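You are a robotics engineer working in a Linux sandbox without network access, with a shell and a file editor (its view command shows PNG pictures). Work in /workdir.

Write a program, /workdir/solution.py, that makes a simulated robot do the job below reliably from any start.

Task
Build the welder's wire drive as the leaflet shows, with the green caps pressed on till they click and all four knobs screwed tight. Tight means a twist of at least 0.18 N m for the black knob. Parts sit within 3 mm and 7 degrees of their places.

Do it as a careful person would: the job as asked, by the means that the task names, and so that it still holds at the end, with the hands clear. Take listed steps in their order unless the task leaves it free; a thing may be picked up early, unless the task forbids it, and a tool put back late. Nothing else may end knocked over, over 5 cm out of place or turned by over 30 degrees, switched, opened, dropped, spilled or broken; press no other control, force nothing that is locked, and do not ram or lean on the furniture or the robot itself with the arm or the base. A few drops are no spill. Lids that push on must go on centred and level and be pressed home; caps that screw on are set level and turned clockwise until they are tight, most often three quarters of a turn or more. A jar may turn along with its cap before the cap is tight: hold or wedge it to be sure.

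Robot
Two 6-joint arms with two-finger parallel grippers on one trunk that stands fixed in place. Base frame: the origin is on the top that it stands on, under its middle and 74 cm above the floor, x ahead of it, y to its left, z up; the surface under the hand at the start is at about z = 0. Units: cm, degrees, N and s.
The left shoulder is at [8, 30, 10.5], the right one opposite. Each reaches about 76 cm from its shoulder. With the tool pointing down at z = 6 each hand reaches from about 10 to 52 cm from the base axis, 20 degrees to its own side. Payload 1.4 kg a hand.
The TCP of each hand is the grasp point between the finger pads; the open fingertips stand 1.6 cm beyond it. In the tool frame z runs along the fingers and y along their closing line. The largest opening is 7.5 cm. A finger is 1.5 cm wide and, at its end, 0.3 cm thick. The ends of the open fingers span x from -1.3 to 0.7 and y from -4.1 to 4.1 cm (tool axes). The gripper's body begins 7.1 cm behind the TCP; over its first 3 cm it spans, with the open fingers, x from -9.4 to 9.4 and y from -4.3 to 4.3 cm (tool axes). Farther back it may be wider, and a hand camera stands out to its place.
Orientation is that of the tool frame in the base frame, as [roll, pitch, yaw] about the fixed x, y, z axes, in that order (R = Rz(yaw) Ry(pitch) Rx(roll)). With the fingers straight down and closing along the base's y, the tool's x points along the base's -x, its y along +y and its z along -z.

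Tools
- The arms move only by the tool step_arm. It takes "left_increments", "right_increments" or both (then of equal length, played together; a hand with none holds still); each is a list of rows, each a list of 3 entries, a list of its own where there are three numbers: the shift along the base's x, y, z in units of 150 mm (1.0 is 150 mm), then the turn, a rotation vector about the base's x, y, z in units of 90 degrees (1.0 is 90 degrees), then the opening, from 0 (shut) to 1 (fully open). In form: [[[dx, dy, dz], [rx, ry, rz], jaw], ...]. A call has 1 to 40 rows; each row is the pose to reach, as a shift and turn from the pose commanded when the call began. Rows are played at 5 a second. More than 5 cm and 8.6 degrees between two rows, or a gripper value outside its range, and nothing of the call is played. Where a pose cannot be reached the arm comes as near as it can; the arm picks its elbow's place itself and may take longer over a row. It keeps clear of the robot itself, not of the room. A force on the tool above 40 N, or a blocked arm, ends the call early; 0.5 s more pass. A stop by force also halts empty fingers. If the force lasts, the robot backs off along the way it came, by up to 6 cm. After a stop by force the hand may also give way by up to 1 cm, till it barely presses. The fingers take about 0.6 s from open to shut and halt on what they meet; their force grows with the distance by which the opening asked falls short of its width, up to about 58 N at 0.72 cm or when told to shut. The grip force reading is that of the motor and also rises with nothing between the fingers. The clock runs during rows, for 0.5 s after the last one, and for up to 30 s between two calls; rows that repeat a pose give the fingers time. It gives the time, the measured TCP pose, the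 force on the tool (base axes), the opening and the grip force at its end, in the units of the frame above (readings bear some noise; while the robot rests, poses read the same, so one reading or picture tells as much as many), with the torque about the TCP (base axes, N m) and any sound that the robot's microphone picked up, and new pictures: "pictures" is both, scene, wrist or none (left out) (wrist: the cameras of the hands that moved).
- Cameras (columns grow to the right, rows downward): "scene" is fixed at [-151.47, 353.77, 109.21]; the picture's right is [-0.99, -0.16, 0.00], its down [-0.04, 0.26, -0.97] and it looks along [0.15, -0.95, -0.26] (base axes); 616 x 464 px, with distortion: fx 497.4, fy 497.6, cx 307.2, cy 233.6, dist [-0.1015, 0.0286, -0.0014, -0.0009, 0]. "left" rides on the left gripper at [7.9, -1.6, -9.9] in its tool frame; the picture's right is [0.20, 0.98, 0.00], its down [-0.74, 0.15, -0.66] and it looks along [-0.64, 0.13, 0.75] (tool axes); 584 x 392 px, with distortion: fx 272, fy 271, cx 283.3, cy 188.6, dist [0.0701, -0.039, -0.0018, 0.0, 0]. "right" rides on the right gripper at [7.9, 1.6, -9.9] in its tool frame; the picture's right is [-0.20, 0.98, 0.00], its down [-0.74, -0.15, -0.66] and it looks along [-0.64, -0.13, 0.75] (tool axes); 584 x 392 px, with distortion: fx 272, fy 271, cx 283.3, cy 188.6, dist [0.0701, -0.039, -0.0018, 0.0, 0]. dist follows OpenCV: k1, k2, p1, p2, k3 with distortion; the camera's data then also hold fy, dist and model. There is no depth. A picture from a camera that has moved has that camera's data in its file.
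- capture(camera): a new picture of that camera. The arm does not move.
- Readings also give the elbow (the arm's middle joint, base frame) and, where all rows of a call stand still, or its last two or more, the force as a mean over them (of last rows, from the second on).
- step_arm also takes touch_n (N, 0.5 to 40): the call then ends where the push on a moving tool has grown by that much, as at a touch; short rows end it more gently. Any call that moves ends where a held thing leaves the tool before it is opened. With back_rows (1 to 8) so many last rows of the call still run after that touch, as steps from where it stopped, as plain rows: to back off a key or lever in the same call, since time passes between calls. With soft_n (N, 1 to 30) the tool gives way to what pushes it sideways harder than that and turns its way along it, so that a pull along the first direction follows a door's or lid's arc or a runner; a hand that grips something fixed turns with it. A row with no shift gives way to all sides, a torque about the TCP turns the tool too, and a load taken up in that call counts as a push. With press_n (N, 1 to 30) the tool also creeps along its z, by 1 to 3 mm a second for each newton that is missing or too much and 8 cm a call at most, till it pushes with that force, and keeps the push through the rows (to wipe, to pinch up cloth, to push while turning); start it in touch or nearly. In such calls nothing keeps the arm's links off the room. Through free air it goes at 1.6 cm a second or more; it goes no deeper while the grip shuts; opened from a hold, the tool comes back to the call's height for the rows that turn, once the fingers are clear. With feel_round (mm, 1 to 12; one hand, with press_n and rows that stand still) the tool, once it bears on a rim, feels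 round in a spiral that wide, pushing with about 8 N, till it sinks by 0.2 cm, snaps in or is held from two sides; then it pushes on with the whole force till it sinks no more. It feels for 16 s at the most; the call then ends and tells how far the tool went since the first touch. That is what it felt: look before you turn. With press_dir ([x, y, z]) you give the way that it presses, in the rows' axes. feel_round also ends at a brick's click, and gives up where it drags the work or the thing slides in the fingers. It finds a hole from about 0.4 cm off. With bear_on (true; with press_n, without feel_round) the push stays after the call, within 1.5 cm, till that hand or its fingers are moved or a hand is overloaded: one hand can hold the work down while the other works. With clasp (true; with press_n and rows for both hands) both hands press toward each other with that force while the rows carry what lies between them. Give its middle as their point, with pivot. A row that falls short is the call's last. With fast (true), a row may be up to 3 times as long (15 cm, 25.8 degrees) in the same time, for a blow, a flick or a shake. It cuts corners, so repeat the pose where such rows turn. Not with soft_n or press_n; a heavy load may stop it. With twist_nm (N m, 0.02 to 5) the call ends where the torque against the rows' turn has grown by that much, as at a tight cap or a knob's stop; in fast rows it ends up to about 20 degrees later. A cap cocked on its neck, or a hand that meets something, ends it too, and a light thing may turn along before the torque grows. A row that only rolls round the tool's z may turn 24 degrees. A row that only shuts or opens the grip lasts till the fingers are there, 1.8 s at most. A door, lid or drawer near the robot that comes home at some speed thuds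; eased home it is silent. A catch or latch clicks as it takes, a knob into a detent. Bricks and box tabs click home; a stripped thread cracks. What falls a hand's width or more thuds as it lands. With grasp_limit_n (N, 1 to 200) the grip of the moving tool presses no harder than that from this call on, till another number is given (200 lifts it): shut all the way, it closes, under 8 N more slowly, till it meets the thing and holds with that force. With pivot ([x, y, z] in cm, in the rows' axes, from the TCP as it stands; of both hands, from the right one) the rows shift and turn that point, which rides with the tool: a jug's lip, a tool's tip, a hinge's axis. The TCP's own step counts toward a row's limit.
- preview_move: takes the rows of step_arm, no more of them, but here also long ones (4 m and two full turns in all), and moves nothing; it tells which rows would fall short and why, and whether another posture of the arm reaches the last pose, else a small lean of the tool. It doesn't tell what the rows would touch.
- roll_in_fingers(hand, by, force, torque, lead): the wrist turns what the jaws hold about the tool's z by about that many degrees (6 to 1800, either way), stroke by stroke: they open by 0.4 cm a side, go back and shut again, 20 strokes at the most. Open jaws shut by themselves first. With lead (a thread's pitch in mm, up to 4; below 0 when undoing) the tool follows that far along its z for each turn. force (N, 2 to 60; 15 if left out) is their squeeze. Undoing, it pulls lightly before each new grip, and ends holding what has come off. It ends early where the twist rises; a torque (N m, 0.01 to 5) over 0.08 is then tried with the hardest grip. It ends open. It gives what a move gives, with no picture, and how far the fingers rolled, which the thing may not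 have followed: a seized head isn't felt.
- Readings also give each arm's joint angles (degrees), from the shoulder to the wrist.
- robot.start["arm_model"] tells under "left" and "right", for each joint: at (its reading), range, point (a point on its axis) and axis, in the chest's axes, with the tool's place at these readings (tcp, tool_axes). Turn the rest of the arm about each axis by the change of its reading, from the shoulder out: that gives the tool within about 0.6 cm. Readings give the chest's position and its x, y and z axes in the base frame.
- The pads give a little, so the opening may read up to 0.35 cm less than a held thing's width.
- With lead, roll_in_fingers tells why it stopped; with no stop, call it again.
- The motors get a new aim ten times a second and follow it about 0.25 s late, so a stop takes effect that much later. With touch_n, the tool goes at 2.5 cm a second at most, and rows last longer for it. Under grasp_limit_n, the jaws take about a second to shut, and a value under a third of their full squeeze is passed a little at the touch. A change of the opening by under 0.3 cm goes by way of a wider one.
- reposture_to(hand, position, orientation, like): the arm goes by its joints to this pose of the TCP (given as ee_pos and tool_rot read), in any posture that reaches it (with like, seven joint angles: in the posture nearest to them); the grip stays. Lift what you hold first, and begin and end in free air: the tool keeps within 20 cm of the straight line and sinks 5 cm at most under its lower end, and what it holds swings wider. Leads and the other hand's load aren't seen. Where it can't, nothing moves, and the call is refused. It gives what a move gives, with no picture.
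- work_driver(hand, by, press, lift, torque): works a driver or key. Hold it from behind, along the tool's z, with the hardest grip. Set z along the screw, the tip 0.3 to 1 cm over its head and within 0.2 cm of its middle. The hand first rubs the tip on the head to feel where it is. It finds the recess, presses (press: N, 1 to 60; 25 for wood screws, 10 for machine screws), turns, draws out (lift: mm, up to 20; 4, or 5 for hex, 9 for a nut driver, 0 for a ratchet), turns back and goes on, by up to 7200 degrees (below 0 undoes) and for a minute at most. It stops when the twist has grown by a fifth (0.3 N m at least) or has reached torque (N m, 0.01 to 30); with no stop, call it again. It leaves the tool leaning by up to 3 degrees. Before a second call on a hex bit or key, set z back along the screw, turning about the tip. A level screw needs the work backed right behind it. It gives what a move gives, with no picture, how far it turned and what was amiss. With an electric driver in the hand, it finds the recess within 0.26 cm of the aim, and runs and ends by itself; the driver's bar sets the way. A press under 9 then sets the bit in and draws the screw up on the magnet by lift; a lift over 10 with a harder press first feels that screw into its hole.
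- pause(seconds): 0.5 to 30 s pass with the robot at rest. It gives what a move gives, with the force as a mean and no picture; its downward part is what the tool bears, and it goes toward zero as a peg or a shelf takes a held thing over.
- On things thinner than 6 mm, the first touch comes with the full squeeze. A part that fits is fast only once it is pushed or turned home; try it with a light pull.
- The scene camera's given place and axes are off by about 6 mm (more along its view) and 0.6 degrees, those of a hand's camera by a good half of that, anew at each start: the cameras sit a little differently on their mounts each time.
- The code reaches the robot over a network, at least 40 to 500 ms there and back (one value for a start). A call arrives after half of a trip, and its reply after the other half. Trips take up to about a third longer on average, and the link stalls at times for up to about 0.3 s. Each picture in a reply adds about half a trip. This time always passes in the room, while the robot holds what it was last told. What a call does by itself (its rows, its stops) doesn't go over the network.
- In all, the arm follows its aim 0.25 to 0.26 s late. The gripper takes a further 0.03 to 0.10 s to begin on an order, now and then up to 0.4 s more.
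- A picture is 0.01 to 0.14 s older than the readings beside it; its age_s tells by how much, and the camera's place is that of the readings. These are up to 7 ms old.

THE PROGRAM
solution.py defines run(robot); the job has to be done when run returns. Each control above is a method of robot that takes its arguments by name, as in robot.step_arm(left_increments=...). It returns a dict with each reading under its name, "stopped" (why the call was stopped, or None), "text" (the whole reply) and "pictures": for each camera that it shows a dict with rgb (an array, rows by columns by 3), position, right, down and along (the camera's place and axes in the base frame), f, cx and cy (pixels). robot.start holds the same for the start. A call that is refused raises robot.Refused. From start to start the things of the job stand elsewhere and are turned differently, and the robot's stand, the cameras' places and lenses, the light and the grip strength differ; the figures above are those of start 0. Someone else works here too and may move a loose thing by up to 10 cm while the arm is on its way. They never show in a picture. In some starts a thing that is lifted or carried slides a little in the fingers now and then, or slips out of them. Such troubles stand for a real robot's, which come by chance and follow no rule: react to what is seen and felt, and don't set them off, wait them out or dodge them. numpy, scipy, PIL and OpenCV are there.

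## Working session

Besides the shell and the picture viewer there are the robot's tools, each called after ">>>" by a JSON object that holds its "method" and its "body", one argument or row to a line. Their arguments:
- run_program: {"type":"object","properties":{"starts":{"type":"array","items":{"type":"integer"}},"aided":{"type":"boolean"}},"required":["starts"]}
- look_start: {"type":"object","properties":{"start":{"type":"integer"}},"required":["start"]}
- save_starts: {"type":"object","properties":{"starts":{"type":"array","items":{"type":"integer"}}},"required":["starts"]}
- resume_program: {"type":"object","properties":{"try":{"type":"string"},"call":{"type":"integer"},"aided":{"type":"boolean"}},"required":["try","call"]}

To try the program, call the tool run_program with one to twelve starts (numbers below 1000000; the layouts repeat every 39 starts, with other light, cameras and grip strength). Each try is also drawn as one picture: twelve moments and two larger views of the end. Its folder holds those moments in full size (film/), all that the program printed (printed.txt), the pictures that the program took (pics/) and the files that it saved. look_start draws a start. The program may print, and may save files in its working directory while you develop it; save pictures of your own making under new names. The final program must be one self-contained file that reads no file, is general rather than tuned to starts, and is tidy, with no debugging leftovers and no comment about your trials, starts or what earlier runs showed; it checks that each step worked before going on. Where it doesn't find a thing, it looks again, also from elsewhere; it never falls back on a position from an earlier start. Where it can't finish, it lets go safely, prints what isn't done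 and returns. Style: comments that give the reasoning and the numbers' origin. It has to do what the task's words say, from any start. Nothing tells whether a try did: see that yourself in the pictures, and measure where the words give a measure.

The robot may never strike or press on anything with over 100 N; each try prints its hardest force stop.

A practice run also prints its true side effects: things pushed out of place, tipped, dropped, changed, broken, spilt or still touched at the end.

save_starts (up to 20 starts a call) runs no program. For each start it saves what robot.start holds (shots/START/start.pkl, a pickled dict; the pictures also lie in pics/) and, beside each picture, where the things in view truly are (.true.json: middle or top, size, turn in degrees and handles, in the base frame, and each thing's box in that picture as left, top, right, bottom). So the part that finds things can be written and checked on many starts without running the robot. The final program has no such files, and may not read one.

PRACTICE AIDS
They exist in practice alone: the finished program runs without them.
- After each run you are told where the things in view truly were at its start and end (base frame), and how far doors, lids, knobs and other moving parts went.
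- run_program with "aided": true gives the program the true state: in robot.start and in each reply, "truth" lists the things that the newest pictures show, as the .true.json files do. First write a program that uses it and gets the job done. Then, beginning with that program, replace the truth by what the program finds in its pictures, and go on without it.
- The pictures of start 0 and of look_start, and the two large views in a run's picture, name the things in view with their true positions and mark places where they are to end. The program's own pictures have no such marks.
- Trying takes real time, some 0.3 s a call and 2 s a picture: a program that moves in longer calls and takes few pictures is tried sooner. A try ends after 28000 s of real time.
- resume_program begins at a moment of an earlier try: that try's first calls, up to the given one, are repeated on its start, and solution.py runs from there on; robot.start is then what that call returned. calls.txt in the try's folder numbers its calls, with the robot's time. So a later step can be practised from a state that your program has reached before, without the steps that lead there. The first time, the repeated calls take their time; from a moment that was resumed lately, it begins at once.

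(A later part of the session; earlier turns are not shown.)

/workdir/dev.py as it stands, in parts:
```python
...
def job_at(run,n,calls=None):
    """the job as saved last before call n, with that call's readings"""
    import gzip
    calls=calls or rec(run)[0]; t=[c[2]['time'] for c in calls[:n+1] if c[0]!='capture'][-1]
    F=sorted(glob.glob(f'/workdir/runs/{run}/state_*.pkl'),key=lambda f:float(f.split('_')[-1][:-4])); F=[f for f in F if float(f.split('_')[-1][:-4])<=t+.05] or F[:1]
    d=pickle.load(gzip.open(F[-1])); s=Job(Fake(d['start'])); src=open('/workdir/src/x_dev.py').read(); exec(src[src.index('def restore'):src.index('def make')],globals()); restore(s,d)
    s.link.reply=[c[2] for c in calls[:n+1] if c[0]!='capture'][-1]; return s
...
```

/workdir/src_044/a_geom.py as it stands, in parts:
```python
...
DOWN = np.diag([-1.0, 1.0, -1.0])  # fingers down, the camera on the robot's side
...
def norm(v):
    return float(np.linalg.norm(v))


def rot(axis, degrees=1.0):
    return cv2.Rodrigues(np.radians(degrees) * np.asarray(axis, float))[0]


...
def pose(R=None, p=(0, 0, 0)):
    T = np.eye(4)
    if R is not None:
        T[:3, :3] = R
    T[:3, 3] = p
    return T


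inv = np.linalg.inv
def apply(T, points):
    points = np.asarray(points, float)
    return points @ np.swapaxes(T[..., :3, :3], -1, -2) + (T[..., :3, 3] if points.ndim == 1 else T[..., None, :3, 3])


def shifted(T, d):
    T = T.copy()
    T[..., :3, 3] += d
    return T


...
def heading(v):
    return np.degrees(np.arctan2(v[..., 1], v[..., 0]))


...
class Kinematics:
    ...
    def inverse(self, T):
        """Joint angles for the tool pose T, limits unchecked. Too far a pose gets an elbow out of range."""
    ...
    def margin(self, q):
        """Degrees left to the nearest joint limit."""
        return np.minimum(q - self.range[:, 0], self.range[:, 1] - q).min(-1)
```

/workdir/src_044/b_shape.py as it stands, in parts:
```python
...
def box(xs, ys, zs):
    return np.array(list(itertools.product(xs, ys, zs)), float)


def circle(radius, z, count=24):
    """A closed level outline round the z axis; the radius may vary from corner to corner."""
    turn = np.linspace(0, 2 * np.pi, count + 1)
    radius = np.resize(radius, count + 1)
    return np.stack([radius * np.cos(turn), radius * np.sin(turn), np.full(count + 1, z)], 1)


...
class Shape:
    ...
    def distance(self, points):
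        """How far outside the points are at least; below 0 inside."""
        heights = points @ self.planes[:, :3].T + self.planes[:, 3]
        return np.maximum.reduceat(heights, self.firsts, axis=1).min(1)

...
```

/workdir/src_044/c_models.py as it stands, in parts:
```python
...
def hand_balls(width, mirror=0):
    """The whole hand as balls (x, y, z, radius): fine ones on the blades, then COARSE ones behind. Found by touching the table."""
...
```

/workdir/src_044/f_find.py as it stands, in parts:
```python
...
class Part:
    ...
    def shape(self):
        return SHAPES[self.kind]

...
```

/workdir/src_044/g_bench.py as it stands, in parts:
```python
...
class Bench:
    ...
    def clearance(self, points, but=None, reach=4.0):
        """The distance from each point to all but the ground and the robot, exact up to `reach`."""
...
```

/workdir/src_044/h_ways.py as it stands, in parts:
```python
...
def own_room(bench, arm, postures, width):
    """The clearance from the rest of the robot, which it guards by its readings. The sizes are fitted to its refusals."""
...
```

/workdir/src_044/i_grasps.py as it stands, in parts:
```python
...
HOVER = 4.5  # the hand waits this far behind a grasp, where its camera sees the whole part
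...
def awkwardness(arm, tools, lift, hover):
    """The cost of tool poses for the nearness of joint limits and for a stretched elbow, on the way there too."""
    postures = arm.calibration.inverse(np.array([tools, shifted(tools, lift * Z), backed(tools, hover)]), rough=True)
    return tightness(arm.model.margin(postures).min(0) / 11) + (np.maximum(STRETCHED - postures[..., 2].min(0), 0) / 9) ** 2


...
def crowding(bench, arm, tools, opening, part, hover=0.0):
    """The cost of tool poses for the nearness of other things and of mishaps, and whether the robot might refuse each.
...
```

```bash
cd /workdir && cat src/m_run.py src/k_seats.py src/j_job.py
```

```text
# ----------------------------------------------------------------------------
# The job.
# ----------------------------------------------------------------------------
SETBACKS = (Trouble, ValueError, IndexError, cv2.error)  # an odd picture can leave a fit with nothing to work on


class Job(Fitter):
    def __init__(self, robot):
        super().__init__(robot)
        self.seats, self.searches, self.setback = leaflet(), 0, None

    def fetchable(self, kind):
        """The loose parts of a kind, searched for if none is known. One that fell onto the body has to come off first."""
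        bench = self.bench
        for n in range(40):
            parts = [part for part in bench.loose if part.kind == kind]
            if parts and not (bench.strays.get(kind) and kind in self.missing()):
                return [part for part in parts if part.on_body] or parts
            log('search', kind)
            self.searches += 1
            if kind not in bench.strays or n % 6 != 2:
                self.search(kind, (18, 30) if n % 2 else (24, 40))
            elif stray := self.find_stray(kind):
                log('STRAY', kind, f'{stray.score:.2f} tilt {angle(stray.T[:3, 2], Z):.0f}', true_error(self, stray))
                bench.loose.append(stray)
        raise Trouble(f"no {kind} can be found")

    def first_move(self, route, part, seat):
        """The same route, part and seat; or, where that is worth it, those that first put it or a neighbour in a better place."""
        loose, fetching = self.bench.loose, self.route(part, None)
        options = [(route.cost, route, part, seat), (fetching.cost + 10 * HOP, fetching, part, None)]
        for other in [other for other in loose if other is not part and norm(other.middle - part.middle) < 15]:
            loose.remove(other)
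            cost = self.route(part, seat).cost + HOP
            loose.append(other)
            if cost < route.cost:
                clearing = self.route(other, None)
                options.append((cost + clearing.cost + HOP * other.failures, clearing, other, None))
        return min(options, key=lambda option: option[0])[1:]

    def advance(self, parts, seats):
        """Bring one of these parts to one of these seats, or a stop nearer to it, or clear the way to it."""
        options = [(self.route(part, seat), part, seat) for part in parts for seat in seats]
        route, part, seat = min(options, key=lambda option: option[0].cost + HOP * option[1].failures)
        if route.cost > 6 * HOP:
            route, part, seat = self.first_move(route, part, seat)
        try:
            if route.cost == np.inf:
                self.bench.caution = max(self.bench.caution - 0.15, 0.7)
                around = part.middle + np.vstack([circle(radius, 0) for radius in (0, 4, 8)])
                self.look_at(around, np.ones(len(around)), (18, 34))
            if route.too_hard and (route.cost < np.inf or self.bench.caution < 0.8):
                self.bench.misses["rake"] += 1
                if plan := raking(self.bench, self.arms, part):
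                    return self.rake(part, *plan)
            route, grasp = self.approach(part, seat, route)
            with self.attempt(grasp):
                self.pick(part, route, grasp)
        except Trouble:
            part.failures += 1
            if part.failures % 3 == 0:  # it may never have been there; if it is, a search finds it again
                self.bench.lose(part)
            raise
        self.bench.caution = 1.0
        if route.stop is not None:
            self.set_down(route.arm, route.drop)
        elif seat:
            self.fit_in(route.arm, seat)
        else:
            self.put_away(route.arm)

    def empty_hands(self):
        """Put down what a hand still holds. If it has slipped out, the search for it begins below the hand."""
        for arm in self.arms:
            if arm.held:
                arm.grip(0)
            if arm.held and arm.width > 0.5:
                self.put_away(arm)
            if arm.held and arm.width > 0.5:
                raise Trouble(f"the {arm.held.kind} cannot be put down")
            if arm.held:
                arm.held.T = arm.tool @ inv(arm.hold)
                log('LOST', arm.held.kind, arm.held.middle)
                self.bench.lose(arm.held)
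                self.bench.flat.discard(arm.held.kind)
                arm.held = None

    def open_seats(self):
        """The open seats of the leaflet's first unfinished step. A pop does not tell which cap came off, so it opens all."""
        caps = [seat for seat in self.seats if seat.kind == "cap" and seat.part]
        for seat in caps:
            seat.done = self.link.clicks >= len(caps)
        seats = [seat for seat in self.seats if not seat.done]
        return [seat for seat in seats if seat.kind == seats[0].kind]

    def inspect(self):
        """Look over the finished drive, as a finger may have tipped a part that only stands in a frame. Gives the open seats."""
        pictures = self.body_pictures()
        for seat in [seat for seat in self.seats if seat.kind in ("tensioner", "yellow", "orange")]:
            part = seat.part
            matches = [view.fit(part.shape, part.T, spread_of(0.08, 2.5), [other for other in blockers if other[1] is not part.T])
                       for view, blockers in pictures]
            log('inspect', part.kind, f'{joint_support(matches):.2f}')
            if joint_support(matches) < 0.46:  # it is about 0.56 for a seated part, and 0.3 for a tipped one
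                with contextlib.suppress(Trouble):
                    self.second_look(seat)
        return self.open_seats()

    def work_on(self, seats):
        """Fasten a part that sits in one of these seats, or else bring one nearer."""
        self.empty_hands()
        kind, filled = seats[0].kind, [seat for seat in seats if seat.part]
        if filled:
            seat = min(filled, key=lambda seat: (seat.fastenings, -self.bench.built.index(seat.part)))
            seat.fastenings += 1
            (self.press_home if kind == "cap" else self.tighten)(seat)
        else:
            self.advance(self.fetchable(kind), seats)

    def build(self):
        if self.bench.body is None:
            self.get_bearings()
        log('SURVEY', [a.name for a in self.arms], self.missing(), len(self.bench.loose), SPY.npic)
        tries = {kind: 10 + 10 * count for kind, count in KIT.items()}
        while seats := self.open_seats() or self.inspect():
            save_state(self)
            kind = seats[0].kind
            tries[kind] -= 1
            if tries[kind] < 0 or self.searches > 150:
                raise Trouble(f"the {kind} gives too much trouble")
            try:
                self.work_on(seats)
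            except SETBACKS as trouble:
                log('TROUBLE', trouble if isinstance(trouble, Trouble) else traceback.format_exc())
                self.setback = trouble

    def withdraw(self):
        with contextlib.suppress(*SETBACKS):
            self.empty_hands()
        for arm in self.bench.arms * 2:
            with contextlib.suppress(*SETBACKS):
                if abs(arm.joints - PARK).max() > 5:
                    self.travel(arm, PARK)


def run(robot):
    job = Job(robot)
    try:
        job.build()
    except SETBACKS as trouble:
        print(f"Giving up, since {trouble}. The last setback: {job.setback}.")
    job.withdraw()
    undone = [seat.kind for seat in job.seats if not seat.done]
    print(f"Not built in or not fastened: {', '.join(undone)}." if undone else "The wire drive is built.")


# ----------------------------------------------------------------------------
# The leaflet: each part's seat on the body, in the order of its steps.
# ----------------------------------------------------------------------------
class Seat:
    """Where a part belongs: its pose on the body, or on the part of the seat `on`.

    `entry` is how far above that pose the part first meets its post or frame.
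    """

    def __init__(self, kind, at, entry, turn=0.0, on=None):
        self.kind, self.T, self.entry, self.on = kind, pose(rot(Z, turn), at), entry, on
        self.part, self.done, self.fastenings, self.turns = None, False, 0, 0.0

    def pose(self, body):
        return (self.on.part.T if self.on else body) @ self.T


def leaflet():
    sides = [(side, np.array([1, side, 1])) for side in (1, -1)]
    # The stops leave an arm 2 degrees of play each way. Set back a little, it leaves room for its roller.
    arms = [Seat("arm", PIVOT_POST * flip, POST_TOP, (ARM_HEADING + 1) * side) for side, flip in sides]
    pin, pin_top = 5.5 * X, SHAPES["arm"].corners[:, 2].max()
    return [Seat("pinion", PINION_POST, PINION_POST_TOP),
            *(Seat("gear", DRIVE_POST * flip, POST_TOP) for _, flip in sides),
            *arms,
            *(Seat("tensioner", TENSIONER_FRAME * flip, 0.46) for _, flip in sides),
            *(Seat("yellow", OUTER_FRAME * flip, 0.72, -90 * side) for side, flip in sides),
            Seat("orange", MIDDLE_FRAME, 0.72, 90),
            *(Seat("steel", DRIVE_POST * flip + 1.2 * Z, POST_TOP - 1.2) for _, flip in sides),
            *(Seat("roller", pin + 1.2 * Z, pin_top - 1.2, on=arm) for arm in arms),
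            *(Seat("cap", pin + 2.5 * Z, pin_top - 2.5, on=arm) for arm in arms),
            *(Seat("knob", post * flip + THREAD_START * Z, POST_TOP - THREAD_START) for post in (DRIVE_POST, PIVOT_POST) for _, flip in sides)]


# ----------------------------------------------------------------------------
# The robot at the bench: getting its bearings and searching.
# ----------------------------------------------------------------------------
class Scout:
    def __init__(self, robot):
        self.link = Link(robot)
        self.bench = Bench([Arm(self.link, name) for name in ("right", "left")])
        self.arms = []  # those that are calibrated
        self.chance = np.random.default_rng(0)

    def travel(self, arm, posture, opening=None):
        """Go to a posture through free air, with the other arm out of the way."""
        for other in self.bench.arms:
            if other is not arm and abs(other.aim - PARK).max() > 5:
                other.follow(plan_way(self.bench, other, PARK, other.width))
        room = 2.5 if arm in self.arms else 4.0
        if not arm.follow(plan_way(self.bench, arm, posture, max(arm.width, opening or 0), room), opening):
            raise Trouble(f"the {arm.name} arm was stopped on its way: {self.link.reply['stopped']}")

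    def locate_body(self):
        """Swing each hand over the table in front of the robot until the body shows."""
        arms = self.bench.arms
        for arm in arms:
            arm.follow([arm.aim - 20 * np.eye(6)[1], PARK], 3.5)
            arm.find_mount(arm.picture())
        for lean, swings in (15, (0, 30, 55)), (0, (42, 15, -15)), (30, (42, 15, -15)), (8, (70, 50, 25, 0, -30)):
            for arm in arms:
                for inward in swings:
                    turn = rot(Z, inward * arm.mirror)
                    T = pose(turn @ rot(Y, -lean) @ DOWN, arm.base + turn @ (20, 0, 17 + lean / 5))
                    self.travel(arm, arm.model.inverse(T), 7.5)
                    view = arm.look()
                    match = find_body(view, arm.fingers(view))
                    if match.support > 0.38:
                        middle = view.at_height(view.project(match.T[:3, 3]), PLATE_HEIGHT)
                        self.bench.body = pose(rot(Z, heading(match.T[:3, 0])), middle)
                        self.learn(arm, view, match)
                        return arm
        raise Trouble("the drive's body is nowhere to be seen")

    def learn(self, arm, view, match):
        """The body stands still, so where it seems to be tells where the camera truly is."""
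        body = self.bench.body
        view.camera = body @ inv(match.T) @ view.camera
        arm.calibration.learn(arm.joints, view.camera @ inv(arm.mount), apply(body, BODY.middle), match.information)

    def calibrate(self, arm):
        """Look at the body in postures as unlike as can be. An arm that cannot get near enough stays unused."""
        bench, sightings = self.bench, arm.calibration.sightings
        points = apply(bench.body, BODY.points[BODY.points[:, 2] > -0.2][::12]) + 0.3 * Z
        arm.opening, tried = 7.5, [PARK, arm.aim]
        for _ in range(12):
            bench.digest()
            options = viewpoints(bench, arm, points, np.ones(len(points)), (20, 42), self.chance, 3 if len(sightings) > 2 else 5)
            if len(sightings) >= 6:
                break
            if not options:
                continue
            tried.append(max(options, key=lambda option: option[1].mean() ** 0.5 * np.mean(option[1] > 0) ** 2 * min(
                norm((option[0] - q) * [1, 1, 1, 1, 1, 0.3]) for q in tried))[0])
            try:
                self.travel(arm, tried[-1])
            except Trouble:
                continue
            view = arm.look()
            fingers = arm.fingers(view)
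            match = view.fit(BODY, bench.body, spread_of(0.5, 2, bench.body[:3, 3] - view.eye), [fingers])
            if match.support < 0.42 or not sightings:
                match = find_body(view, fingers)
            if match.support > 0.38 and np.less(gap(match.T, bench.body), (15, 20)).all():
                self.learn(arm, view, match)
                if len(sightings) > 3:
                    bench.notice(arm, view)
        if len(sightings) > 3:
            self.arms.append(arm)

    def face(self, points, weights, distances, eyes=()):
        """Bring a camera to where it sees most of these points, and not from where `eyes` did. Gives its arm, or None."""
        options = []
        for arm in self.arms:
            arm.opening = 0.5  # nearly shut fingers hide the least
            for posture, quality in viewpoints(self.bench, arm, points, weights, distances, self.chance):
                apart = min([15] + [norm(apply(arm.calibration.forward(posture), arm.mount[:3, 3]) - eye) for eye in eyes])
                options.append((apart * quality @ weights / (1 + abs(posture - arm.aim).max() / 400), arm, posture))
        for _, arm, posture in sorted(options, key=lambda option: -option[0])[:3]:
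            with contextlib.suppress(Trouble):
                self.travel(arm, posture, 0.5)
                return arm

    def look_at(self, points, weights, distances):
        if arm := self.face(points, weights, distances):
            self.bench.notice(arm, arm.look())

    def search(self, kind=None, distances=(26, 42)):
        """Take a picture of where an unknown part, or one of that kind, most likely is."""
        bench, floor = self.bench, self.bench.floor
        reach = np.min([np.linalg.norm(CELLS - arm.base, axis=2) for arm in self.arms], 0)
        beside = np.linalg.norm(CELLS - bench.body[:3, 3], axis=2)
        # A part that has so far shown badly is likely a small covered patch, in the plate's shade, or taken for a look-alike.
        odd = floor.unknown & (patches(floor.unknown)[1] * CELL ** 2 < 40)
        odd |= opened(cells_round(apply(bench.body, SURROUND)) & ~floor.bare & (floor.board < 0), 2) & bool(kind)
        for part in bench.loose:
            if kind in FAMILY[part.kind][1] and (part.distance > 22 or part.kind == kind):
                odd |= cells_round(part.middle + circle(1.5, 0))
        open_ground = floor.unknown * np.exp(-np.maximum(floor.blocked, 0) / 12) + (floor.hunch + 0.02) * (floor.blocked < 2)
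        interest = (np.where(odd, 6 / (1 + floor.looked / 2) ** 3, open_ground / (1 + floor.looked) ** 3)
                    * (reach < 72) * (CELLS[..., 0] > 0) / (1 + (beside / 50) ** 12))
        interest = (interest * ~cells_round(apply(bench.body, HOUSING.solids[0])))[::3, ::3]
        wanted = interest > 0.01 * interest.max()
        self.look_at(CELLS[::3, ::3][wanted] + Z, interest[wanted], distances)

    def missing(self):
        have = [part.kind for part in self.bench.loose + self.bench.built]
        return [kind for kind, count in KIT.items() if have.count(kind) < count]

    def get_bearings(self):
        first = self.locate_body()
        for arm in sorted(self.bench.arms, key=lambda arm: arm is not first):
            if norm(arm.base - self.bench.body[:3, 3]) < 62 or arm is first:  # from farther off it could not see the body well
                self.calibrate(arm)
        if not self.arms:
            raise Trouble("no hand sees the drive's body well enough")
        for _ in range(18):
            if not self.missing():
                break
            self.search()
```

```bash
cd /workdir && cat src/e_arm.py src/h_ways.py; cat dev.py
```

```text
# ----------------------------------------------------------------------------
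# An arm. Poses are given as they truly are; the calibration turns them into motor readings.
# ----------------------------------------------------------------------------
ELBOW, HAND = 6, 14  # where these begin in an arm's list of balls


class Trouble(Exception):
    """A step did not work; the caller looks again and tries anew."""


class Calibration:
    """How the true arm differs from its readings, learnt from pictures of the drive's body."""

    # One sigma of: six joint offsets, four sags in degrees per N m, the hand's shift and turn, and the stand's.
    # The stand is loose sideways because the first sight of the body, errors and all, fixes the map's frame.
    SPREAD = np.r_[[2.5] * 6, 0.1, 0.1, 0.6, 0.6, [0.15] * 3, [0.4] * 3, 2.5, 2.5, 0.25, 0.7, 0.7, 4]

    def __init__(self, model):
        self.model = model
        self.sightings = []
        self.adopt(np.zeros(len(self.SPREAD)))

    def adopt(self, state):
        self.state, errors = state, state * self.SPREAD
        self.offsets, self.sag = errors[:6], np.pad(errors[6:10], 1)
        self.hand = moved(np.eye(4), errors[10:16], np.zeros(3))
        self.stand = moved(np.eye(4), errors[16:], self.model.base)

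    def load(self, q):
        """Roughly the torque of the arm's weight on each joint in N m: four masses of 0.7 to 1.4 kg."""
        model, frames = self.model, self.model.frames(q)
        masses = ((1, 1.4, model.points[1:3].mean(0)), (2, 1.0, model.points[2:4].mean(0)),
                  (3, 0.85, model.points[4]), (5, 0.7, apply(model.tool, (-4, 0, -10))))
        torques = []
        for joint, frame in enumerate(frames):
            pivot = apply(frame, model.points[joint])
            lever = sum(mass * (apply(frames[link], at) - pivot) for link, mass, at in masses if link >= joint)
            torques.append(0.0981 * np.sum(np.cross(Z, lever) * (frame[..., :3, :3] @ model.axes[joint]), -1))
        return np.stack(torques, -1)

    def forward(self, q):
        return self.stand @ self.model.forward(q + self.offsets + self.sag * self.load(q)) @ self.hand

    def inverse(self, T, rough=False):
        q = self.model.inverse(inv(self.stand) @ T @ inv(self.hand)) - self.offsets
        return q if rough else q - self.sag * self.load(q)

    def fit(self, sightings):
        """Adopt the state that best explains these sightings. Gives half the sum of the squared misfits, in sigmas."""
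        joints, poses, points, weights = map(np.array, zip(*sightings))

        def misfit(state):
            self.adopt(state)
            errors = self.forward(joints) @ inv(poses)
            misses = np.hstack([apply(errors, points[:, None])[:, 0] - points, rotvec(errors)])
            return np.r_[(weights @ misses[..., None]).ravel(), state]

        best = least_squares(misfit, self.state, method="lm", ftol=1e-3)
        self.adopt(best.x)
        return best.cost

    def learn(self, q, T, about, information):
        """Add that the tool was truly at T, as judged from a thing at `about`, and fit all sightings anew."""
        play = spread_of(0.06, 0.15, about - T[:3, 3])  # the joints' play, which no model can take up
        doubt, sightings = inv(information + 1e-6 * np.eye(6)) + play @ play.T, self.sightings
        sightings.append((q, T, about, inv(np.linalg.cholesky(doubt))))
        # Sound sightings cost about 3 each. While they are few, a single stray one would spoil the fit.
        if self.fit(sightings) > 60 and 2 < len(sightings) < 8:
            del sightings[min(range(len(sightings)), key=lambda n: self.fit(sightings[:n] + sightings[n + 1:]))]
            self.fit(sightings)


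class Arm:
    def __init__(self, link, name):
        self.link, self.name = link, name
        self.mirror = 1 if name == "right" else -1
        start = link.reply
        chest = pose(np.array(start["chest axes"]).T, start["chest position"])
        self.model = Kinematics(start["arm_model"][name], chest)
        self.calibration = Calibration(self.model)
        self.aim, self.opening = self.joints, self.width
        self.held = self.hold = None  # a part in the fingers, and the tool's pose in that part's frame
        picture = start["pictures"][name]
        axes = Rotation.from_matrix(np.array([picture[key] for key in ("right", "down", "along")]).T).as_matrix()
        self.mount = inv(self.read_pose) @ pose(axes, picture["position"])
        self.mounts, self.casts = [], []
        self.view = self.find_mount(picture)

    def reading(self, key):
        return self.link.reply[f"{self.name}_{key}"]

    @property
    def read_pose(self):
        return pose(Rotation.from_euler("xyz", self.reading("tool_rot"), degrees=True).as_matrix(), self.reading("ee_pos"))

    @property
    def joints(self):
        return self.model.inverse(self.read_pose)

    @property
    def tool(self):
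        return self.calibration.forward(self.joints)

    @property
    def width(self):
        return self.reading("width")

    @property
    def base(self):
        return apply(self.calibration.stand, self.model.base)

    @property
    def height_doubt(self):
        """One sigma of the hand's height. Far out, the arm sags more than the pictures of the body have taught."""
        return 0.1 + 0.025 * max(norm((self.tool[:3, 3] - self.base)[:2]) - 44, 0)

    def fingers(self, view, margin=0.08):
        """The gripper as it blocks this view."""
        return gripper(round(self.width, 1), self.mirror), view.camera @ inv(self.mount), margin

    def blockers(self, view):
        return [self.fingers(view)] + ([(self.held.shape, self.held.T, 0.1)] if self.held else [])

    def view_of(self, picture, camera):
        """The mat fills much of most pictures, so its colour tells this camera's cast."""
        view = View(picture, camera, np.median(self.casts or [0.0], 0))
        mat = opened(view.colours(False) == MAT, 6)
        if mat.mean() > 0.05:
            self.casts.append(view.cast + np.median(view.ratios[mat], 0) - COLOURS[MAT])
        return view

    def find_mount(self, picture):
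        """Find where the camera truly sits on the hand from the fingers' outline in its picture."""
        view, shape = self.view_of(picture, self.mount), gripper(round(self.width, 2), self.mirror)
        match = view.fit(shape, np.eye(4), spread_of(0.3, 0.2, shape.middle - view.eye))
        self.mounts.append((match.support, inv(match.T) @ self.mount))
        self.mount = max(self.mounts, key=lambda found: found[0])[1]
        return view.seen_from(self.tool @ self.mount)

    def picture(self):
        return self.link.robot.capture(camera=self.name)["pictures"][self.name]

    def look(self):
        self.view = self.view_of(self.picture(), self.tool @ self.mount)
        return self.view

    def balls(self, q, width, as_read=False):
        """The centres and radii of balls that make up the arm: one for its foot, five for the upper arm, then the rest."""
        frames = self.model.frames(q if as_read else q + self.calibration.offsets)
        stand, tool = (np.eye(4), self.model.forward(q)) if as_read else (self.calibration.stand, self.calibration.forward(q))
        joints = np.stack([apply(stand @ frames[n], self.model.points[n]) for n in range(5)], -2)
        along, hand = np.r_[0, np.arange(1, 3, 0.2), 3, 3.5, 4], hand_balls(width, self.mirror)
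        links = np.maximum(1 - abs(along[:, None] - np.arange(5)), 0) @ joints
        radii = np.interp(along, (0, 1, 1.2, 1.4, 1.6, 2.8, 3), (5.0, 4.6, 4.0, 4.0, 3.3, 3.2, 4.0))
        return np.concatenate([links, apply(tool, hand[:, :3])], -2), np.r_[radii, hand[:, 3]]

    def bulk(self, q, width):
        """The balls that have to keep off the room. The links bulge to 5.5 cm at their motors."""
        points, radii = self.balls(q, width)
        radii[:HAND] = 5.5
        return points[..., ELBOW:, :], radii[ELBOW:]

    def rows(self, postures, opening):
        """Postures as the rows of a call. They count from the last command, the `aim`."""
        start, jaw = self.model.forward(self.aim), float(np.clip(opening / 7.5, 0, 1))
        return {f"{self.name}_increments": [[((T - start)[:3, 3] / 15).tolist(), (rotvec(T @ inv(start)) / 90).tolist(), jaw]
                                            for T in self.model.forward(np.array(postures))]}

    def may_pass(self, tools, opening):
        """Ask the robot whether it would let the tool through a few poses. Three rows before them lead there in free air."""
        way = self.calibration.inverse(np.array(tools))
        lead = np.linspace(self.aim, [way[0, 0], 0, 100, 70, 90, way[0, 5]], 4)[1:]
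        with contextlib.suppress(self.link.robot.Refused):
            return not re.match("[^(]*[4-9]", self.link.robot.preview_move(**self.rows([*lead, *way], opening))["text"])

    def play(self, postures, opening=None, **options):
        """Play postures, and tell whether all were played."""
        self.opening = self.opening if opening is None else opening
        for first in range(0, len(postures), 40):
            batch = np.array(postures[first:first + 40])
            reply = self.link.call("step_arm", **self.rows(batch, self.opening), **options)
            if reply["stopped"] or "out of reach" in reply["text"]:
                self.aim = self.joints
                return False
            self.aim = batch[-1]
        return True

    def follow(self, corners, opening=None):
        """Go through these postures on straight lines in joint space, within the limits of a row."""
        postures, start = [], self.aim
        for end in corners:
            poses = self.model.forward(np.linspace(start, end, 9))
            count = int(8 * max(max(np.divide(gap(A, B), (4.0, 7.5))) for A, B in zip(poses, poses[1:]))) + 1
            postures += list(np.linspace(start, end, count + 1)[1:])
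            start = end
        whole = self.play(postures + postures[-1:] * max(5 - len(postures), 1), opening)
        for _ in range(4):
            if abs(self.joints - self.aim).max() > 3:  # it has been pushed aside, and has yet to swing back
                self.play([self.aim] * 5)
        # No reading gives the command, but in free air a joint comes to rest within 1.3 degrees of it.
        self.aim = np.clip(self.aim, self.joints - 1.3, self.joints + 1.3)
        return whole

    def slide(self, T, step=1.0, rest=0, **options):
        """Go to T on a straight line, so many cm a row, and stay there for `rest` rows."""
        start = self.calibration.forward(self.aim)
        count = int(max(np.divide(gap(start, T), (step, 6.0)))) + 1
        poses = np.array([blend(start, T, min(n / count, 1)) for n in range(1, count + rest + 1)])
        postures = list(itertools.takewhile(lambda q: self.model.margin(q) > -2, self.calibration.inverse(poses)))
        return self.play(postures, **options) and len(postures) == len(poses)

    def shift(self, by, step=0.4, **options):
        """Move the command by so much, into whatever may be in the way."""
        return self.slide(shifted(self.calibration.forward(self.aim), by), step, **options)

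    def rub(self):
        """Rub with about 3 N on what the tool bears on, along a growing seven-pointed star. Tells whether it sank in."""
        start, middle, swing = self.tool, -0.65 * Z, 0.6
        for n in range(16):
            way, radius = rot(Z, 1080 / 7 * n) @ X, 0.17 + 0.015 * n
            self.slide(shifted(start, middle + swing * way), 0.25)
            went = self.tool[:3, 3] - start[:3, 3]
            log('    rub', f'{swing:.2f} {went @ way:.2f}', went, rotvec(self.tool @ inv(start)), self.reading('wrist_force'))
            if went[2] < -0.25:
                return True
            # Friction shortens the strokes and the soft wrist slants them, so the command learns to make up for both.
            swing = np.clip(swing + 0.5 * (radius - went @ way), 0.4, 1.3)
            middle = np.clip(middle - 0.25 * went * [1, 1, 0], -0.65, 0.65)
        return False

    def reach(self, T, tolerance=0.1):
        """Go to T, and work off what friction leaves of the way. More than 1.5 cm in all is not friction."""
        whole, added = self.slide(T, rest=1), 0
        gain = np.clip((self.joints[2] - 10) / 60, 0.35, 1)  # a stretched arm ends each call some mm off by chance alone
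        for n in range(10):
            short = T[:3, 3] - self.tool[:3, 3]
            added += gain * short
            if not whole or norm(short) < tolerance + 0.03 * max(n - 2, 0) or norm(added) > 1.5:
                break
            whole = self.play([self.aim + gain * (self.calibration.inverse(T) - self.joints)] * 2)
        return whole

    def raised(self, q, height):
        """The posture with the tool lifted from the shoulder, which no limit of the wrist can hinder."""
        return q - np.degrees(height / norm(self.model.forward(q)[:2, 3] - self.model.base[:2])) * np.eye(6)[1]

    def grip(self, opening, **options):
        return self.play([self.aim], opening, **options)


class Link:
    """The robot, its newest readings, and how many caps it has heard click on and not pop off again."""

    def __init__(self, robot):
        self.robot, self.reply, self.clicks = robot, robot.start, 0

    def call(self, control, **arguments):
        try:
            self.reply = getattr(self.robot, control)(**arguments)
        except self.robot.Refused as refusal:
            raise Trouble(f"{control} was refused: {refusal}") from refusal
        heard = " ".join(re.findall("heard:.*", self.reply["text"]))
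        self.clicks += len(re.findall("snap|click", heard)) - heard.count("pop")
        return self.reply


# ----------------------------------------------------------------------------
# Planning: ways through free air, and places to look from.
# ----------------------------------------------------------------------------
PARK = np.array([0, -29, 84, 50, 90, 0.0])  # joint angles with the hand high up and drawn in
STRETCHED = 40  # with the elbow straighter than this, the calibration is off by a cm or more


@functools.lru_cache(maxsize=None)
def trunk_balls(other):
    """The feet of the arms and of the mast between them, that mast, and the other arm, which is parked whenever this one works."""
    feet = np.vstack([box([x], side * other.model.base[1] + np.array([-y, y]), [z])
                      for side in (1, -1) for x, y, z in ((6, 6.9, 3), (2.6, 4.4, 0.5))] + [circle(1.3, 1.7, 4)])
    mast = box([-1.5], [0], np.arange(7, 60, 4))
    points, radii = other.balls(PARK, 7, as_read=True)
    return np.vstack([feet, mast, points[radii > 1]]), np.r_[[4.4] * len(feet), [3.9] * len(mast), radii[radii > 1] + 1.5]


def own_room(bench, arm, postures, width):
    """The clearance from the rest of the robot, which it guards by its readings. The sizes are fitted to its refusals."""
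    points, radii = arm.balls(postures, width + 1.2, as_read=True)
    trunk, sizes = trunk_balls(bench.arms[arm is bench.arms[0]])
    rest = np.hstack([points[:, :4], np.broadcast_to(trunk, (len(points), *trunk.shape))])
    moving = np.r_[ELBOW + 2:HAND, HAND:len(radii) - COARSE:3, -COARSE:0]  # a third of the fine finger balls will do
    apart = np.array([cdist(one[moving], other) for one, other in zip(points, rest)])
    apart[:, radii[moving] < 0.8, 4:12] += 1.0  # it lets the fingers' blades come that much nearer to the arms' feet
    return (apart - radii[moving, None] - np.r_[radii[:4], sizes]).min((1, 2))


def free_room(bench, arm, postures, width):
    """The least clearance of the arm, and of what it holds, in each posture."""
    points, radii = arm.bulk(postures, round(width))
    if arm.held:
        load = apply(arm.calibration.forward(postures) @ inv(arm.hold), arm.held.shape.corners[::5])
        points, radii = np.hstack([points, load]), np.r_[radii, np.zeros(load.shape[1])]
    room = np.minimum(bench.clearance(points, reach=8), bench.floor.above_ground(points)) - radii
    return np.minimum(room.min(1), own_room(bench, arm, postures, round(width)) + 0.5)


def plan_way(bench, arm, end, width, room=2.5):
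    """The corners of a short way to a posture that keeps `room` from everything, except near its ends.

    The wrist cannot keep the fingers upright high above the table, so the way rises at the shoulder.
    """
    start, rise = arm.aim, -np.eye(6)[1]
    ways = [[start + a * rise, end + b * rise, end] for a, b in sorted(itertools.product((0, 7, 15, 26), repeat=2), key=sum)]
    for a, b, drawn_in in itertools.product((7, 18), (7, 18), ((10, 65, 80), (-15, 60, 65))):
        ways.append([start + a * rise, *(np.r_[q[0], drawn_in, 90, q[5] / 2] for q in (start, end)), end + b * rise, end])
    shortfalls = []
    for way in ways:
        postures = np.vstack([np.linspace(a, b, int(abs((b - a) / [3, 3, 3, 6, 6, 12]).max()) + 2)
                              for a, b in zip([start] + way, way)])
        clear, tips = free_room(bench, arm, postures, width), arm.model.forward(postures)[:, :3, 3]
        wanted = np.min([clear[n] - 0.4 + 0.25 * np.linalg.norm(tips - tips[n], axis=1) for n in (0, -1)], 0)
        shortfalls.append((np.minimum(wanted, room) - clear).max() + 99 * (arm.model.margin(np.array(way[1:])).min() < 0))
        if shortfalls[-1] <= 0:
            return way
    if min(shortfalls) > 0.6 * room and end is not PARK:
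        raise Trouble(f"no free way for the {arm.name} arm")
    return ways[np.argmin(shortfalls)]


def viewpoints(bench, arm, points, weights, distances, chance, room=3.0):
    """Random free postures that look at these points, with how well each sees each point (0 for not at all)."""
    count = 1500
    aims = points[chance.choice(len(points), count, p=weights / weights.sum())]
    leans = np.c_[heading(aims - arm.base), -chance.uniform(-10, 55, count), chance.normal(0, 12, count)]
    tools = np.tile(np.eye(4), (count, 1, 1))
    tools[:, :3, :3] = (Rotation.from_euler("ZYX", leans, degrees=True).as_matrix() @ DOWN
                        @ Rotation.from_rotvec(np.outer(chance.uniform(-115, 115, count), Z), degrees=True).as_matrix())
    # The aim goes into that half of the picture which the fingers leave free.
    ahead = apply(arm.mount, np.outer(chance.uniform(*distances, count), unit((0, -0.22, 1))))
    tools[:, :3, 3] = aims - apply(tools, ahead[:, None])[:, 0]
    postures = arm.calibration.inverse(tools)
    steep = unit(apply(tools, arm.mount[:3, 3]) - aims)[:, 2] > 0.55
    chosen = np.flatnonzero((arm.model.margin(postures) > 4) & steep & (postures[:, 2] > STRETCHED))[:120]
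    if len(chosen):
        chosen = chosen[free_room(bench, arm, postures[chosen], arm.opening) > room][:50]
    fingers = gripper(round(arm.opening), arm.mirror), np.eye(4)
    free = ~grown(np.pad(arm.view.seen_from(arm.mount).silhouette(*fingers)[1:-1, 1:-1], 1, constant_values=True), 14)
    result = []
    for n in chosen:
        view = arm.view.seen_from(tools[n] @ arm.mount)
        shown = view.sample(free, points, False) & view.shows(points, [(BULK, bench.body, 0)])
        result.append((postures[n], shown * np.minimum(distances[0] * 1.3 / np.linalg.norm(points - view.eye, axis=1), 1) ** 3))
    return result
import os
os.environ['OMP_NUM_THREADS']=os.environ['OPENBLAS_NUM_THREADS']='1'
import glob,pickle,time,sys
for _f in sorted(glob.glob('/workdir/src/[a-w]_*.py')): exec(compile(open(_f).read(),_f,'exec'))
from mont import mont
np.set_printoptions(precision=2,suppress=True,linewidth=170)
def campose(p): return pose(Rotation.from_matrix(np.array([p['right'],p['down'],p['along']]).T).as_matrix(),p['position'])
def load(n): return pickle.load(open(f'/workdir/runs/{n}/log.pkl','rb'))
def draw(view,rgb,items,scale=2,box=None,gamma=1.0):
    im=(255*(rgb[:,:,::-1]/255.)**gamma).astype('uint8')
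    x0,y0,x1,y1=[int(v) for v in box] if box is not None else (0,0,584,392)
    im=np.pad(im,((300,300),(300,300),(0,0)))[y0+300:y1+300,x0+300:x1+300]
    im=cv2.resize(im,None,fx=scale,fy=scale,interpolation=cv2.INTER_CUBIC)
    for shape,T,bl,col in items:
        for p in view.outline(shape,T,bl)[1]:
            cv2.circle(im,tuple(np.round(((p-[x0,y0]+.5)*scale-.5)*4).astype(int).tolist()),3 if scale>1.5 else 1,col,-1,cv2.LINE_AA,2)
    return np.ascontiguousarray(im[::-1,::-1])
def tune(make,P,free,obs,iters=6,prior=0.15,verbose=True):
    """obs: groups sharing one pose error: dict(views=[(view,T0,arg,blockers)], about, spread, state)"""
    from scipy.spatial import cKDTree
    P0=dict(P); n=len(free)
    for it in range(iters):
        cache={}
        def shapes(arg):
            if arg not in cache:
                S=make(P,arg); D=[]
                key=lambda S:np.hstack([S.points,0.3*S.sides.sum(0)])
                for k in free:
                    S2=make({**P,k:P[k]+0.002},arg); d,i=cKDTree(key(S2)).query(key(S)); dd=S2.points[i]-S.points
                    t=unit(S.strokes); dd-=t*np.sum(dd*t,1,keepdims=True); dd[np.linalg.norm(dd,axis=1)>0.01]=0; D.append(dd/0.002)
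                cache[arg]=S,np.array(D).reshape(n,-1,3) if n else np.zeros((0,len(S.points),3)),cKDTree(S.points)
            return cache[arg]
        H=np.eye(n)/prior**2; g=np.array([(P0[k]-P[k]) for k in free])/prior**2; back=[]; sup=[]
        blur=max(0.7,o_blur*0.7**it)
        for o in obs:
            m=o['spread'].shape[1]; A=np.zeros((n+m,n+m)); b=np.zeros(n+m); A[n:,n:]=np.eye(m); b[n:]=-o['state']; ch=o['spread']@o['state']
            for v,T0,arg,bl in o['views']:
                S,D,tree=shapes(arg); T=moved(T0,ch,o['about']); pts,px,nr,ln=v.outline(S,T,bl)
                if len(pts)<5: continue
                idx=tree.query(apply(inv(T),pts))[1]
                push=np.stack([np.sum((v.project(pts+.01*a)-px)*nr,1)*100 for a in (X,Y,Z)],1)
                J=np.hstack([np.einsum('kni,ni->nk',D[:,idx],push@T[:3,:3]),np.hstack([push,np.radians(np.cross(pts-o['about']-ch[:3],push))])@o['spread']])
                off,st=v.crossings(px,nr,3*blur+1); sh=st*np.exp(-.5*np.minimum((off/blur)**2,60)); sup.append(sh.max(1)@ln/ln.sum())
                sh*=(ln/5/(0.15+sh.sum(1)))[:,None]/blur**2
                A+=(J.T*sh.sum(1))@J; b+=(sh*off).sum(1)@J
            K=np.linalg.inv(A[n:,n:]); H+=A[:n,:n]-A[:n,n:]@K@A[n:,:n]; g+=b[:n]-A[:n,n:]@K@b[n:]; back.append((K,A[n:,:n],b[n:]))
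        d=np.linalg.solve(H,g)
        for k,x in zip(free,d): P[k]+=x
        for o,(K,B,b) in zip(obs,back): o['state']=o['state']+K@(b-B@d)
    if verbose: print('support',np.mean(sup).round(3),' '.join(f'{k}={P[k]:.3f}({s:.2f})' for k,s in zip(free,np.sqrt(np.diag(np.linalg.inv(H))))))
    return P
o_blur=1.5
MIR={'left':-1,'right':1}
def mount_of(shots,h):
    R=[]
    for s in [s for s in shots if s['h']==h][:6]:
        v=View(s['pic'],inv(s['T'])@campose(s['pic'])); G=gripper(round(s['w'],2),MIR[h]); M=v.fit(G,np.eye(4),spread_of(.3,.2,G.middle-v.eye)); R.append((M.support,inv(M.T)@v.camera))
    return max(R,key=lambda r:r[0])[1],R
def fing(s,v,mount,g=.08): return (gripper(round(s['w'],1),MIR[s['h']]),v.camera@inv(mount),g)
NAME={'white drive gear':'gear','brass pinion':'pinion','grooved steel roller':'steel','black pressure roller':'roller','green axle cap':'cap','black knob':'knob','blue pressure arm':'arm','red tensioner':'tensioner','yellow wire guide':'yellow','orange middle guide':'orange'}
def rec(run):
    global LAST; LAST=int(run.split('start')[1])%39
    f=open(f'/workdir/runs/{run}/rec.pkl','rb'); calls=[]; notes=[]
    while True:
        try: r=pickle.load(f)
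        except Exception: break
        (notes if r[0]=='note' else calls).append(r)
    return calls,notes
def pic_of(call):
    p=dict(next(iter(call[2]['pictures'].values())))
    if p['rgb'].ndim<3: p['rgb']=cv2.imdecode(p['rgb'],1)
    return p
class Fake:
    def __init__(s,start): s.start=start; s.Refused=KeyError; s.asked=0
    def preview_move(s,**k): s.asked+=1; return dict(text="every row")
def true_body(calls):
    n=[t for c in calls for t in c[2].get('truth') or []]
    return pose(None,(31.75,([t['centre'][1] for t in n if t['name']=='wire drive body']+[y for y,L in {15:[0],0:[8],-5:[7,17,19,22,31,35,36],-15:[3,9,10,14,15,16,24,26,28,34,37,38],-35:[2,4,5,11,12,18,20,30,33],-45:[23,29]}.items() if LAST in L]+[5])[0],6.2))
def runs(*pats): return [os.path.basename(p) for pat in pats for p in sorted(glob.glob(f'/workdir/runs/{pat}'),key=lambda p:(p.split('start')[0],int(p.split('start')[1])))]
def crop(v,pic,point,cm,items=(),size=200,text=None):
    c=v.project(point); R=max(int(cm*v.scale(point)),8); c=np.clip(np.round(c),R-290,np.array([584,392])+290-R)
    im=cv2.resize(draw(v,pic['rgb'],items,size/2/R,(*(c-R),*(c+R)),.75),(size,size))
    if text:
        for i,t in enumerate(text.split('\n')): cv2.putText(im,t,(2,12+13*i),0,.42,(0,0,0),3); cv2.putText(im,t,(2,12+13*i),0,.42,(0,255,255),1)
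    return im
def job_at(run,n,calls=None):
    """the job as saved last before call n, with that call's readings"""
    import gzip
    calls=calls or rec(run)[0]; t=[c[2]['time'] for c in calls[:n+1] if c[0]!='capture'][-1]
    F=sorted(glob.glob(f'/workdir/runs/{run}/state_*.pkl'),key=lambda f:float(f.split('_')[-1][:-4])); F=[f for f in F if float(f.split('_')[-1][:-4])<=t+.05] or F[:1]
    d=pickle.load(gzip.open(F[-1])); s=Job(Fake(d['start'])); src=open('/workdir/src/x_dev.py').read(); exec(src[src.index('def restore'):src.index('def make')],globals()); restore(s,d)
    s.link.reply=[c[2] for c in calls[:n+1] if c[0]!='capture'][-1]; return s
def log(*a): pass
```

```bash
cd /workdir && cat > t89.py <<'E'
from dev import *
s=job_at('040_start167',527); bench=s.bench; arm=s.arms[0]; part=min([p for p in bench.loose if p.kind=='cap'],key=lambda p:norm(p.middle-arm.base)); print(part.middle,part.rest,arm.base,bench.caution,len(bench.mishaps))
for p in bench.loose: print(p.kind,p.middle)
column, ways, tips = part.middle + box([0], [0], np.arange(-2, 3, 0.1)), circle(5, 0, 16)[:-1], hand_balls(0)[:4, :3]
top = column[part.shape.distance(apply(inv(part.T), column)) < 0.05][-1]
paths = part.middle + ways[:, None] * np.array([[0.5], [1], [1.5]])
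snags = np.maximum(part.shape.radius + 3 - bench.clearance(paths, part, reach=7), 0)
turns = Rotation.from_euler("YXZ", box(range(-70, 61, 10), range(-60, 61, 10), range(-120, 121, 10)), degrees=True).as_matrix() @ DOWN
tools = np.array([pose(R, top - min(tips @ R.T, key=lambda tip: tip[2] + 0.2 * norm(tip - tips.mean(0) @ R.T)) + 0.2 * Z) for R in rot(Z, heading(top - arm.base)) @ turns])
drawbacks = snags.mean(1) + abs(np.linalg.norm(top + ways - arm.base, axis=1) - 35) / 2
q=arm.calibration.inverse(tools); m=arm.model.margin(q); print(len(tools),(m>0).sum(),(m>3).sum())
ok=m>0; own=own_room(bench,arm,q[ok],0); print('own',np.sort(own)[::-1][:30])
for i in np.argsort(-own)[:25]:
    T=tools[ok][i]; print(q[ok][i].round(),m[ok][i].round(1),own[i].round(2),T[:3,2],'awk',awkwardness(arm,T[None],1.5,HOVER),awkwardness(arm,T[None],1.5,0),crowding(bench,arm,T[None],0,part,HOVER)[0],crowding(bench,arm,T[None],0,part)[0])
for way, drawback in sorted(zip(ways, drawbacks - drawbacks.mean()), key=lambda pair: pair[1])[:3]:
    costs = np.maximum(*(awkwardness(arm, shifted(tools, by), 1.5, HOVER) for by in (0, way))); able=tools[costs<np.inf]
    c1=crowding(bench, arm, able, 0, part, HOVER)[0]; c2=crowding(bench, arm, shifted(able, way), 0, part)[0]
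    print(way,drawback,len(able),(c1<np.inf).sum(),(c2<np.inf).sum(),np.sort(costs[costs<np.inf]+c1+c2)[:10])
E
python t89.py; grep -n "def margin" -B3 -A8 src/a_geom.py
```

```text
153-        q[..., 2] = np.where(abs(bend) > 0.995, 270, q[..., 2])
154-        return q
155-
156:    def margin(self, q):
157-        """Degrees left to the nearest joint limit."""
158-        return np.minimum(q - self.range[:, 0], self.range[:, 1] - q).min(-1)Traceback (most recent call last):
  File "/workdir/t89.py", line 2, in <module>
    s=job_at('040_start167',527); bench=s.bench; arm=s.arms[0]; part=min([p for p in bench.loose if p.kind=='cap'],key=lambda p:norm(p.middle-arm.base)); print(part.middle,part.rest,arm.base,bench.caution,len(bench.mishaps))
                                                                     ~~~^^^^^^^^^^^^^^^^^^^^^^^^^^^^^^^^^^^^^^^^^^^^^^^^^^^^^^^^^^^^^^^^^^^^^^^^^^^^^^^^
ValueError: min() iterable argument is empty
```

```bash
cd /workdir && sed -i "s/'040_start167',527/'040_start167',443/" t89.py && python t89.py; grep -n "STATE" runs/040_start167/log.txt | sed -n 17,30p
```

```text
[ 14.21 -37.18   0.64] 0 [ 12.16 -31.79  -0.54] 1.0 0
knob [ 46.27 -61.75   1.82]
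knob [54.48 -1.86  0.93]
knob [19.98 -6.92  0.94]
cap [ 14.21 -37.18   0.64]
knob [ 16.59 -46.68   0.91]
4550 3186 3056
own [0.8  0.79 0.78 0.77 0.75 0.72 0.67 0.66 0.66 0.65 0.64 0.63 0.6  0.59 0.56 0.55 0.54 0.54 0.51 0.5  0.49 0.49 0.47 0.47 0.46 0.45 0.45 0.45 0.45 0.44]
[ -34.   24.  134.   79.   86. -104.] 8.7 0.8 [-0.73  0.52 -0.43] awk [inf] [2.22] [inf] [inf]
[-23.  21. 137.  76.  90. -93.] 12.5 0.79 [-0.81  0.32 -0.49] awk [3.19] [1.26] [inf] [inf]
[-18.  32. 135.  78.  91. -98.] 9.8 0.78 [-0.91  0.25 -0.32] awk [7.04] [1.77] [inf] [inf]
[-10.  36. 135.  78.  92. -96.] 10.2 0.77 [-0.96  0.1  -0.25] awk [5.93] [1.61] [inf] [inf]
[ -26.   28.  134.   79.   89. -101.] 9.4 0.75 [-0.84  0.39 -0.38] awk [inf] [1.95] [inf] [inf]
[-32.  16. 137.  76.  88. -98.] 12.1 0.72 [-0.7   0.44 -0.56] awk [3.48] [1.36] [inf] [inf]
[-16.  27. 137.  75.  92. -90.] 12.7 0.67 [-0.89  0.19 -0.41] awk [3.05] [1.2] [inf] [inf]
[-13.  22. 139.  73.  93. -81.] 15.4 0.66 [-0.86  0.11 -0.49] awk [1.89] [0.87] [inf] [inf]
[-20.  15. 140.  73.  92. -86.] 15.3 0.66 [-0.78  0.23 -0.59] awk [1.91] [0.91] [inf] [inf]
[ -9.  33. 136.  75.  94. -87.] 12.8 0.65 [-0.95  0.05 -0.32] awk [2.97] [1.14] [inf] [inf]
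[-34.  26. 133.  78.  87. -95.] 10.2 0.64 [-0.73  0.52 -0.43] awk [6.21] [1.69] [inf] [inf]
[-23.   0. 144.  71.  91. -82.] 17.4 0.63 [-0.62  0.23 -0.75] awk [1.42] [0.74] [inf] [inf]
[ -42.   21.  134.   80.   84. -108.] 8.2 0.6 [-0.61  0.64 -0.47] awk [inf] [2.5] [inf] [inf]
[-29.   8. 141.  73.  90. -91.] 15.0 0.59 [-0.67  0.34 -0.66] awk [2.01] [0.96] [inf] [inf]
[-19.  34. 134.  77.  92. -89.] 11.0 0.56 [-0.91  0.25 -0.32] awk [4.66] [1.44] [inf] [inf]
[-11.  38. 134.  77.  93. -86.] 11.4 0.55 [-0.96  0.1  -0.25] awk [4.16] [1.32] [inf] [inf]
[-24.  23. 136.  74.  91. -84.] 13.7 0.54 [-0.81  0.32 -0.49] awk [2.52] [1.06] [inf] [inf]
[-27.  30. 134.  77.  90. -92.] 10.7 0.54 [-0.84  0.39 -0.38] awk [5.27] [1.55] [inf] [inf]
[-36.   2. 141.  74.  87. -96.] 14.4 0.51 [-0.53  0.44 -0.72] awk [2.21] [1.04] [inf] [inf]
[-29.  10. 140.  72.  90. -81.] 16.3 0.5 [-0.67  0.34 -0.66] awk [1.66] [0.81] [inf] [inf]
[-33.  18. 137.  75.  89. -88.] 13.4 0.49 [-0.7   0.44 -0.56] awk [2.66] [1.12] [inf] [inf]
[ -40.   12.  137.   76.   86. -103.] 11.6 0.49 [-0.58  0.55 -0.6 ] awk [3.94] [1.48] [inf] [inf]
[-17.   9. 142.  70.  94. -77.] 17.6 0.47 [-0.74  0.13 -0.66] awk [1.38] [0.71] [inf] [inf]
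[  3.   8. 146.  70. 121.  71.] 18.1 0.47 [-0.6  -0.57 -0.56] awk [1.4] [0.69] [inf] [inf]
[ -6.   3. 145.  71. 122.  76.] 17.0 0.46 [-0.64 -0.48 -0.6 ] awk [1.68] [0.78] [inf] [inf]
[ 3.54 -3.54  0.  ] -2.680510658112672 2366 56 576 [8.38 8.44 8.88 8.99 9.05 9.12 9.24 9.47 9.54 9.8 ]
[ 4.62 -1.91  0.  ] -2.648723563035251 2421 59 444 [ 8.22  8.42  9.06  9.32  9.36 10.07 10.07 10.11 11.14 11.56]
[5. 0. 0.] -2.2784578595872276 2483 60 324 [ 8.98  9.12  9.69 10.49 11.27 11.52 12.99   inf   inf   inf]
284:440 674s c92 STATE 674.4 call 527
286:442 705s c109 STATE 704.7 call 671
291:448 746s c127 STATE 745.6 call 856
293:450 773s c145 STATE 773.4 call 973
300:463 842s c168 STATE 842.0 call 1189
306:469 884s c186 STATE 883.8 call 1365
308:471 913s c202 STATE 912.9 call 1548
311:475 947s c219 STATE 947.1 call 1751
313:477 982s c237 STATE 982.1 call 1985
315:479 1021s c256 STATE 1021.1 call 2246
318:483 1060s c275 STATE 1060.5 call 2494
320:485 1098s c294 STATE 1098.1 call 2758
322:487 1136s c313 STATE 1136.5 call 3022
328:495 1173s c326 STATE 1173.4 call 3251
```

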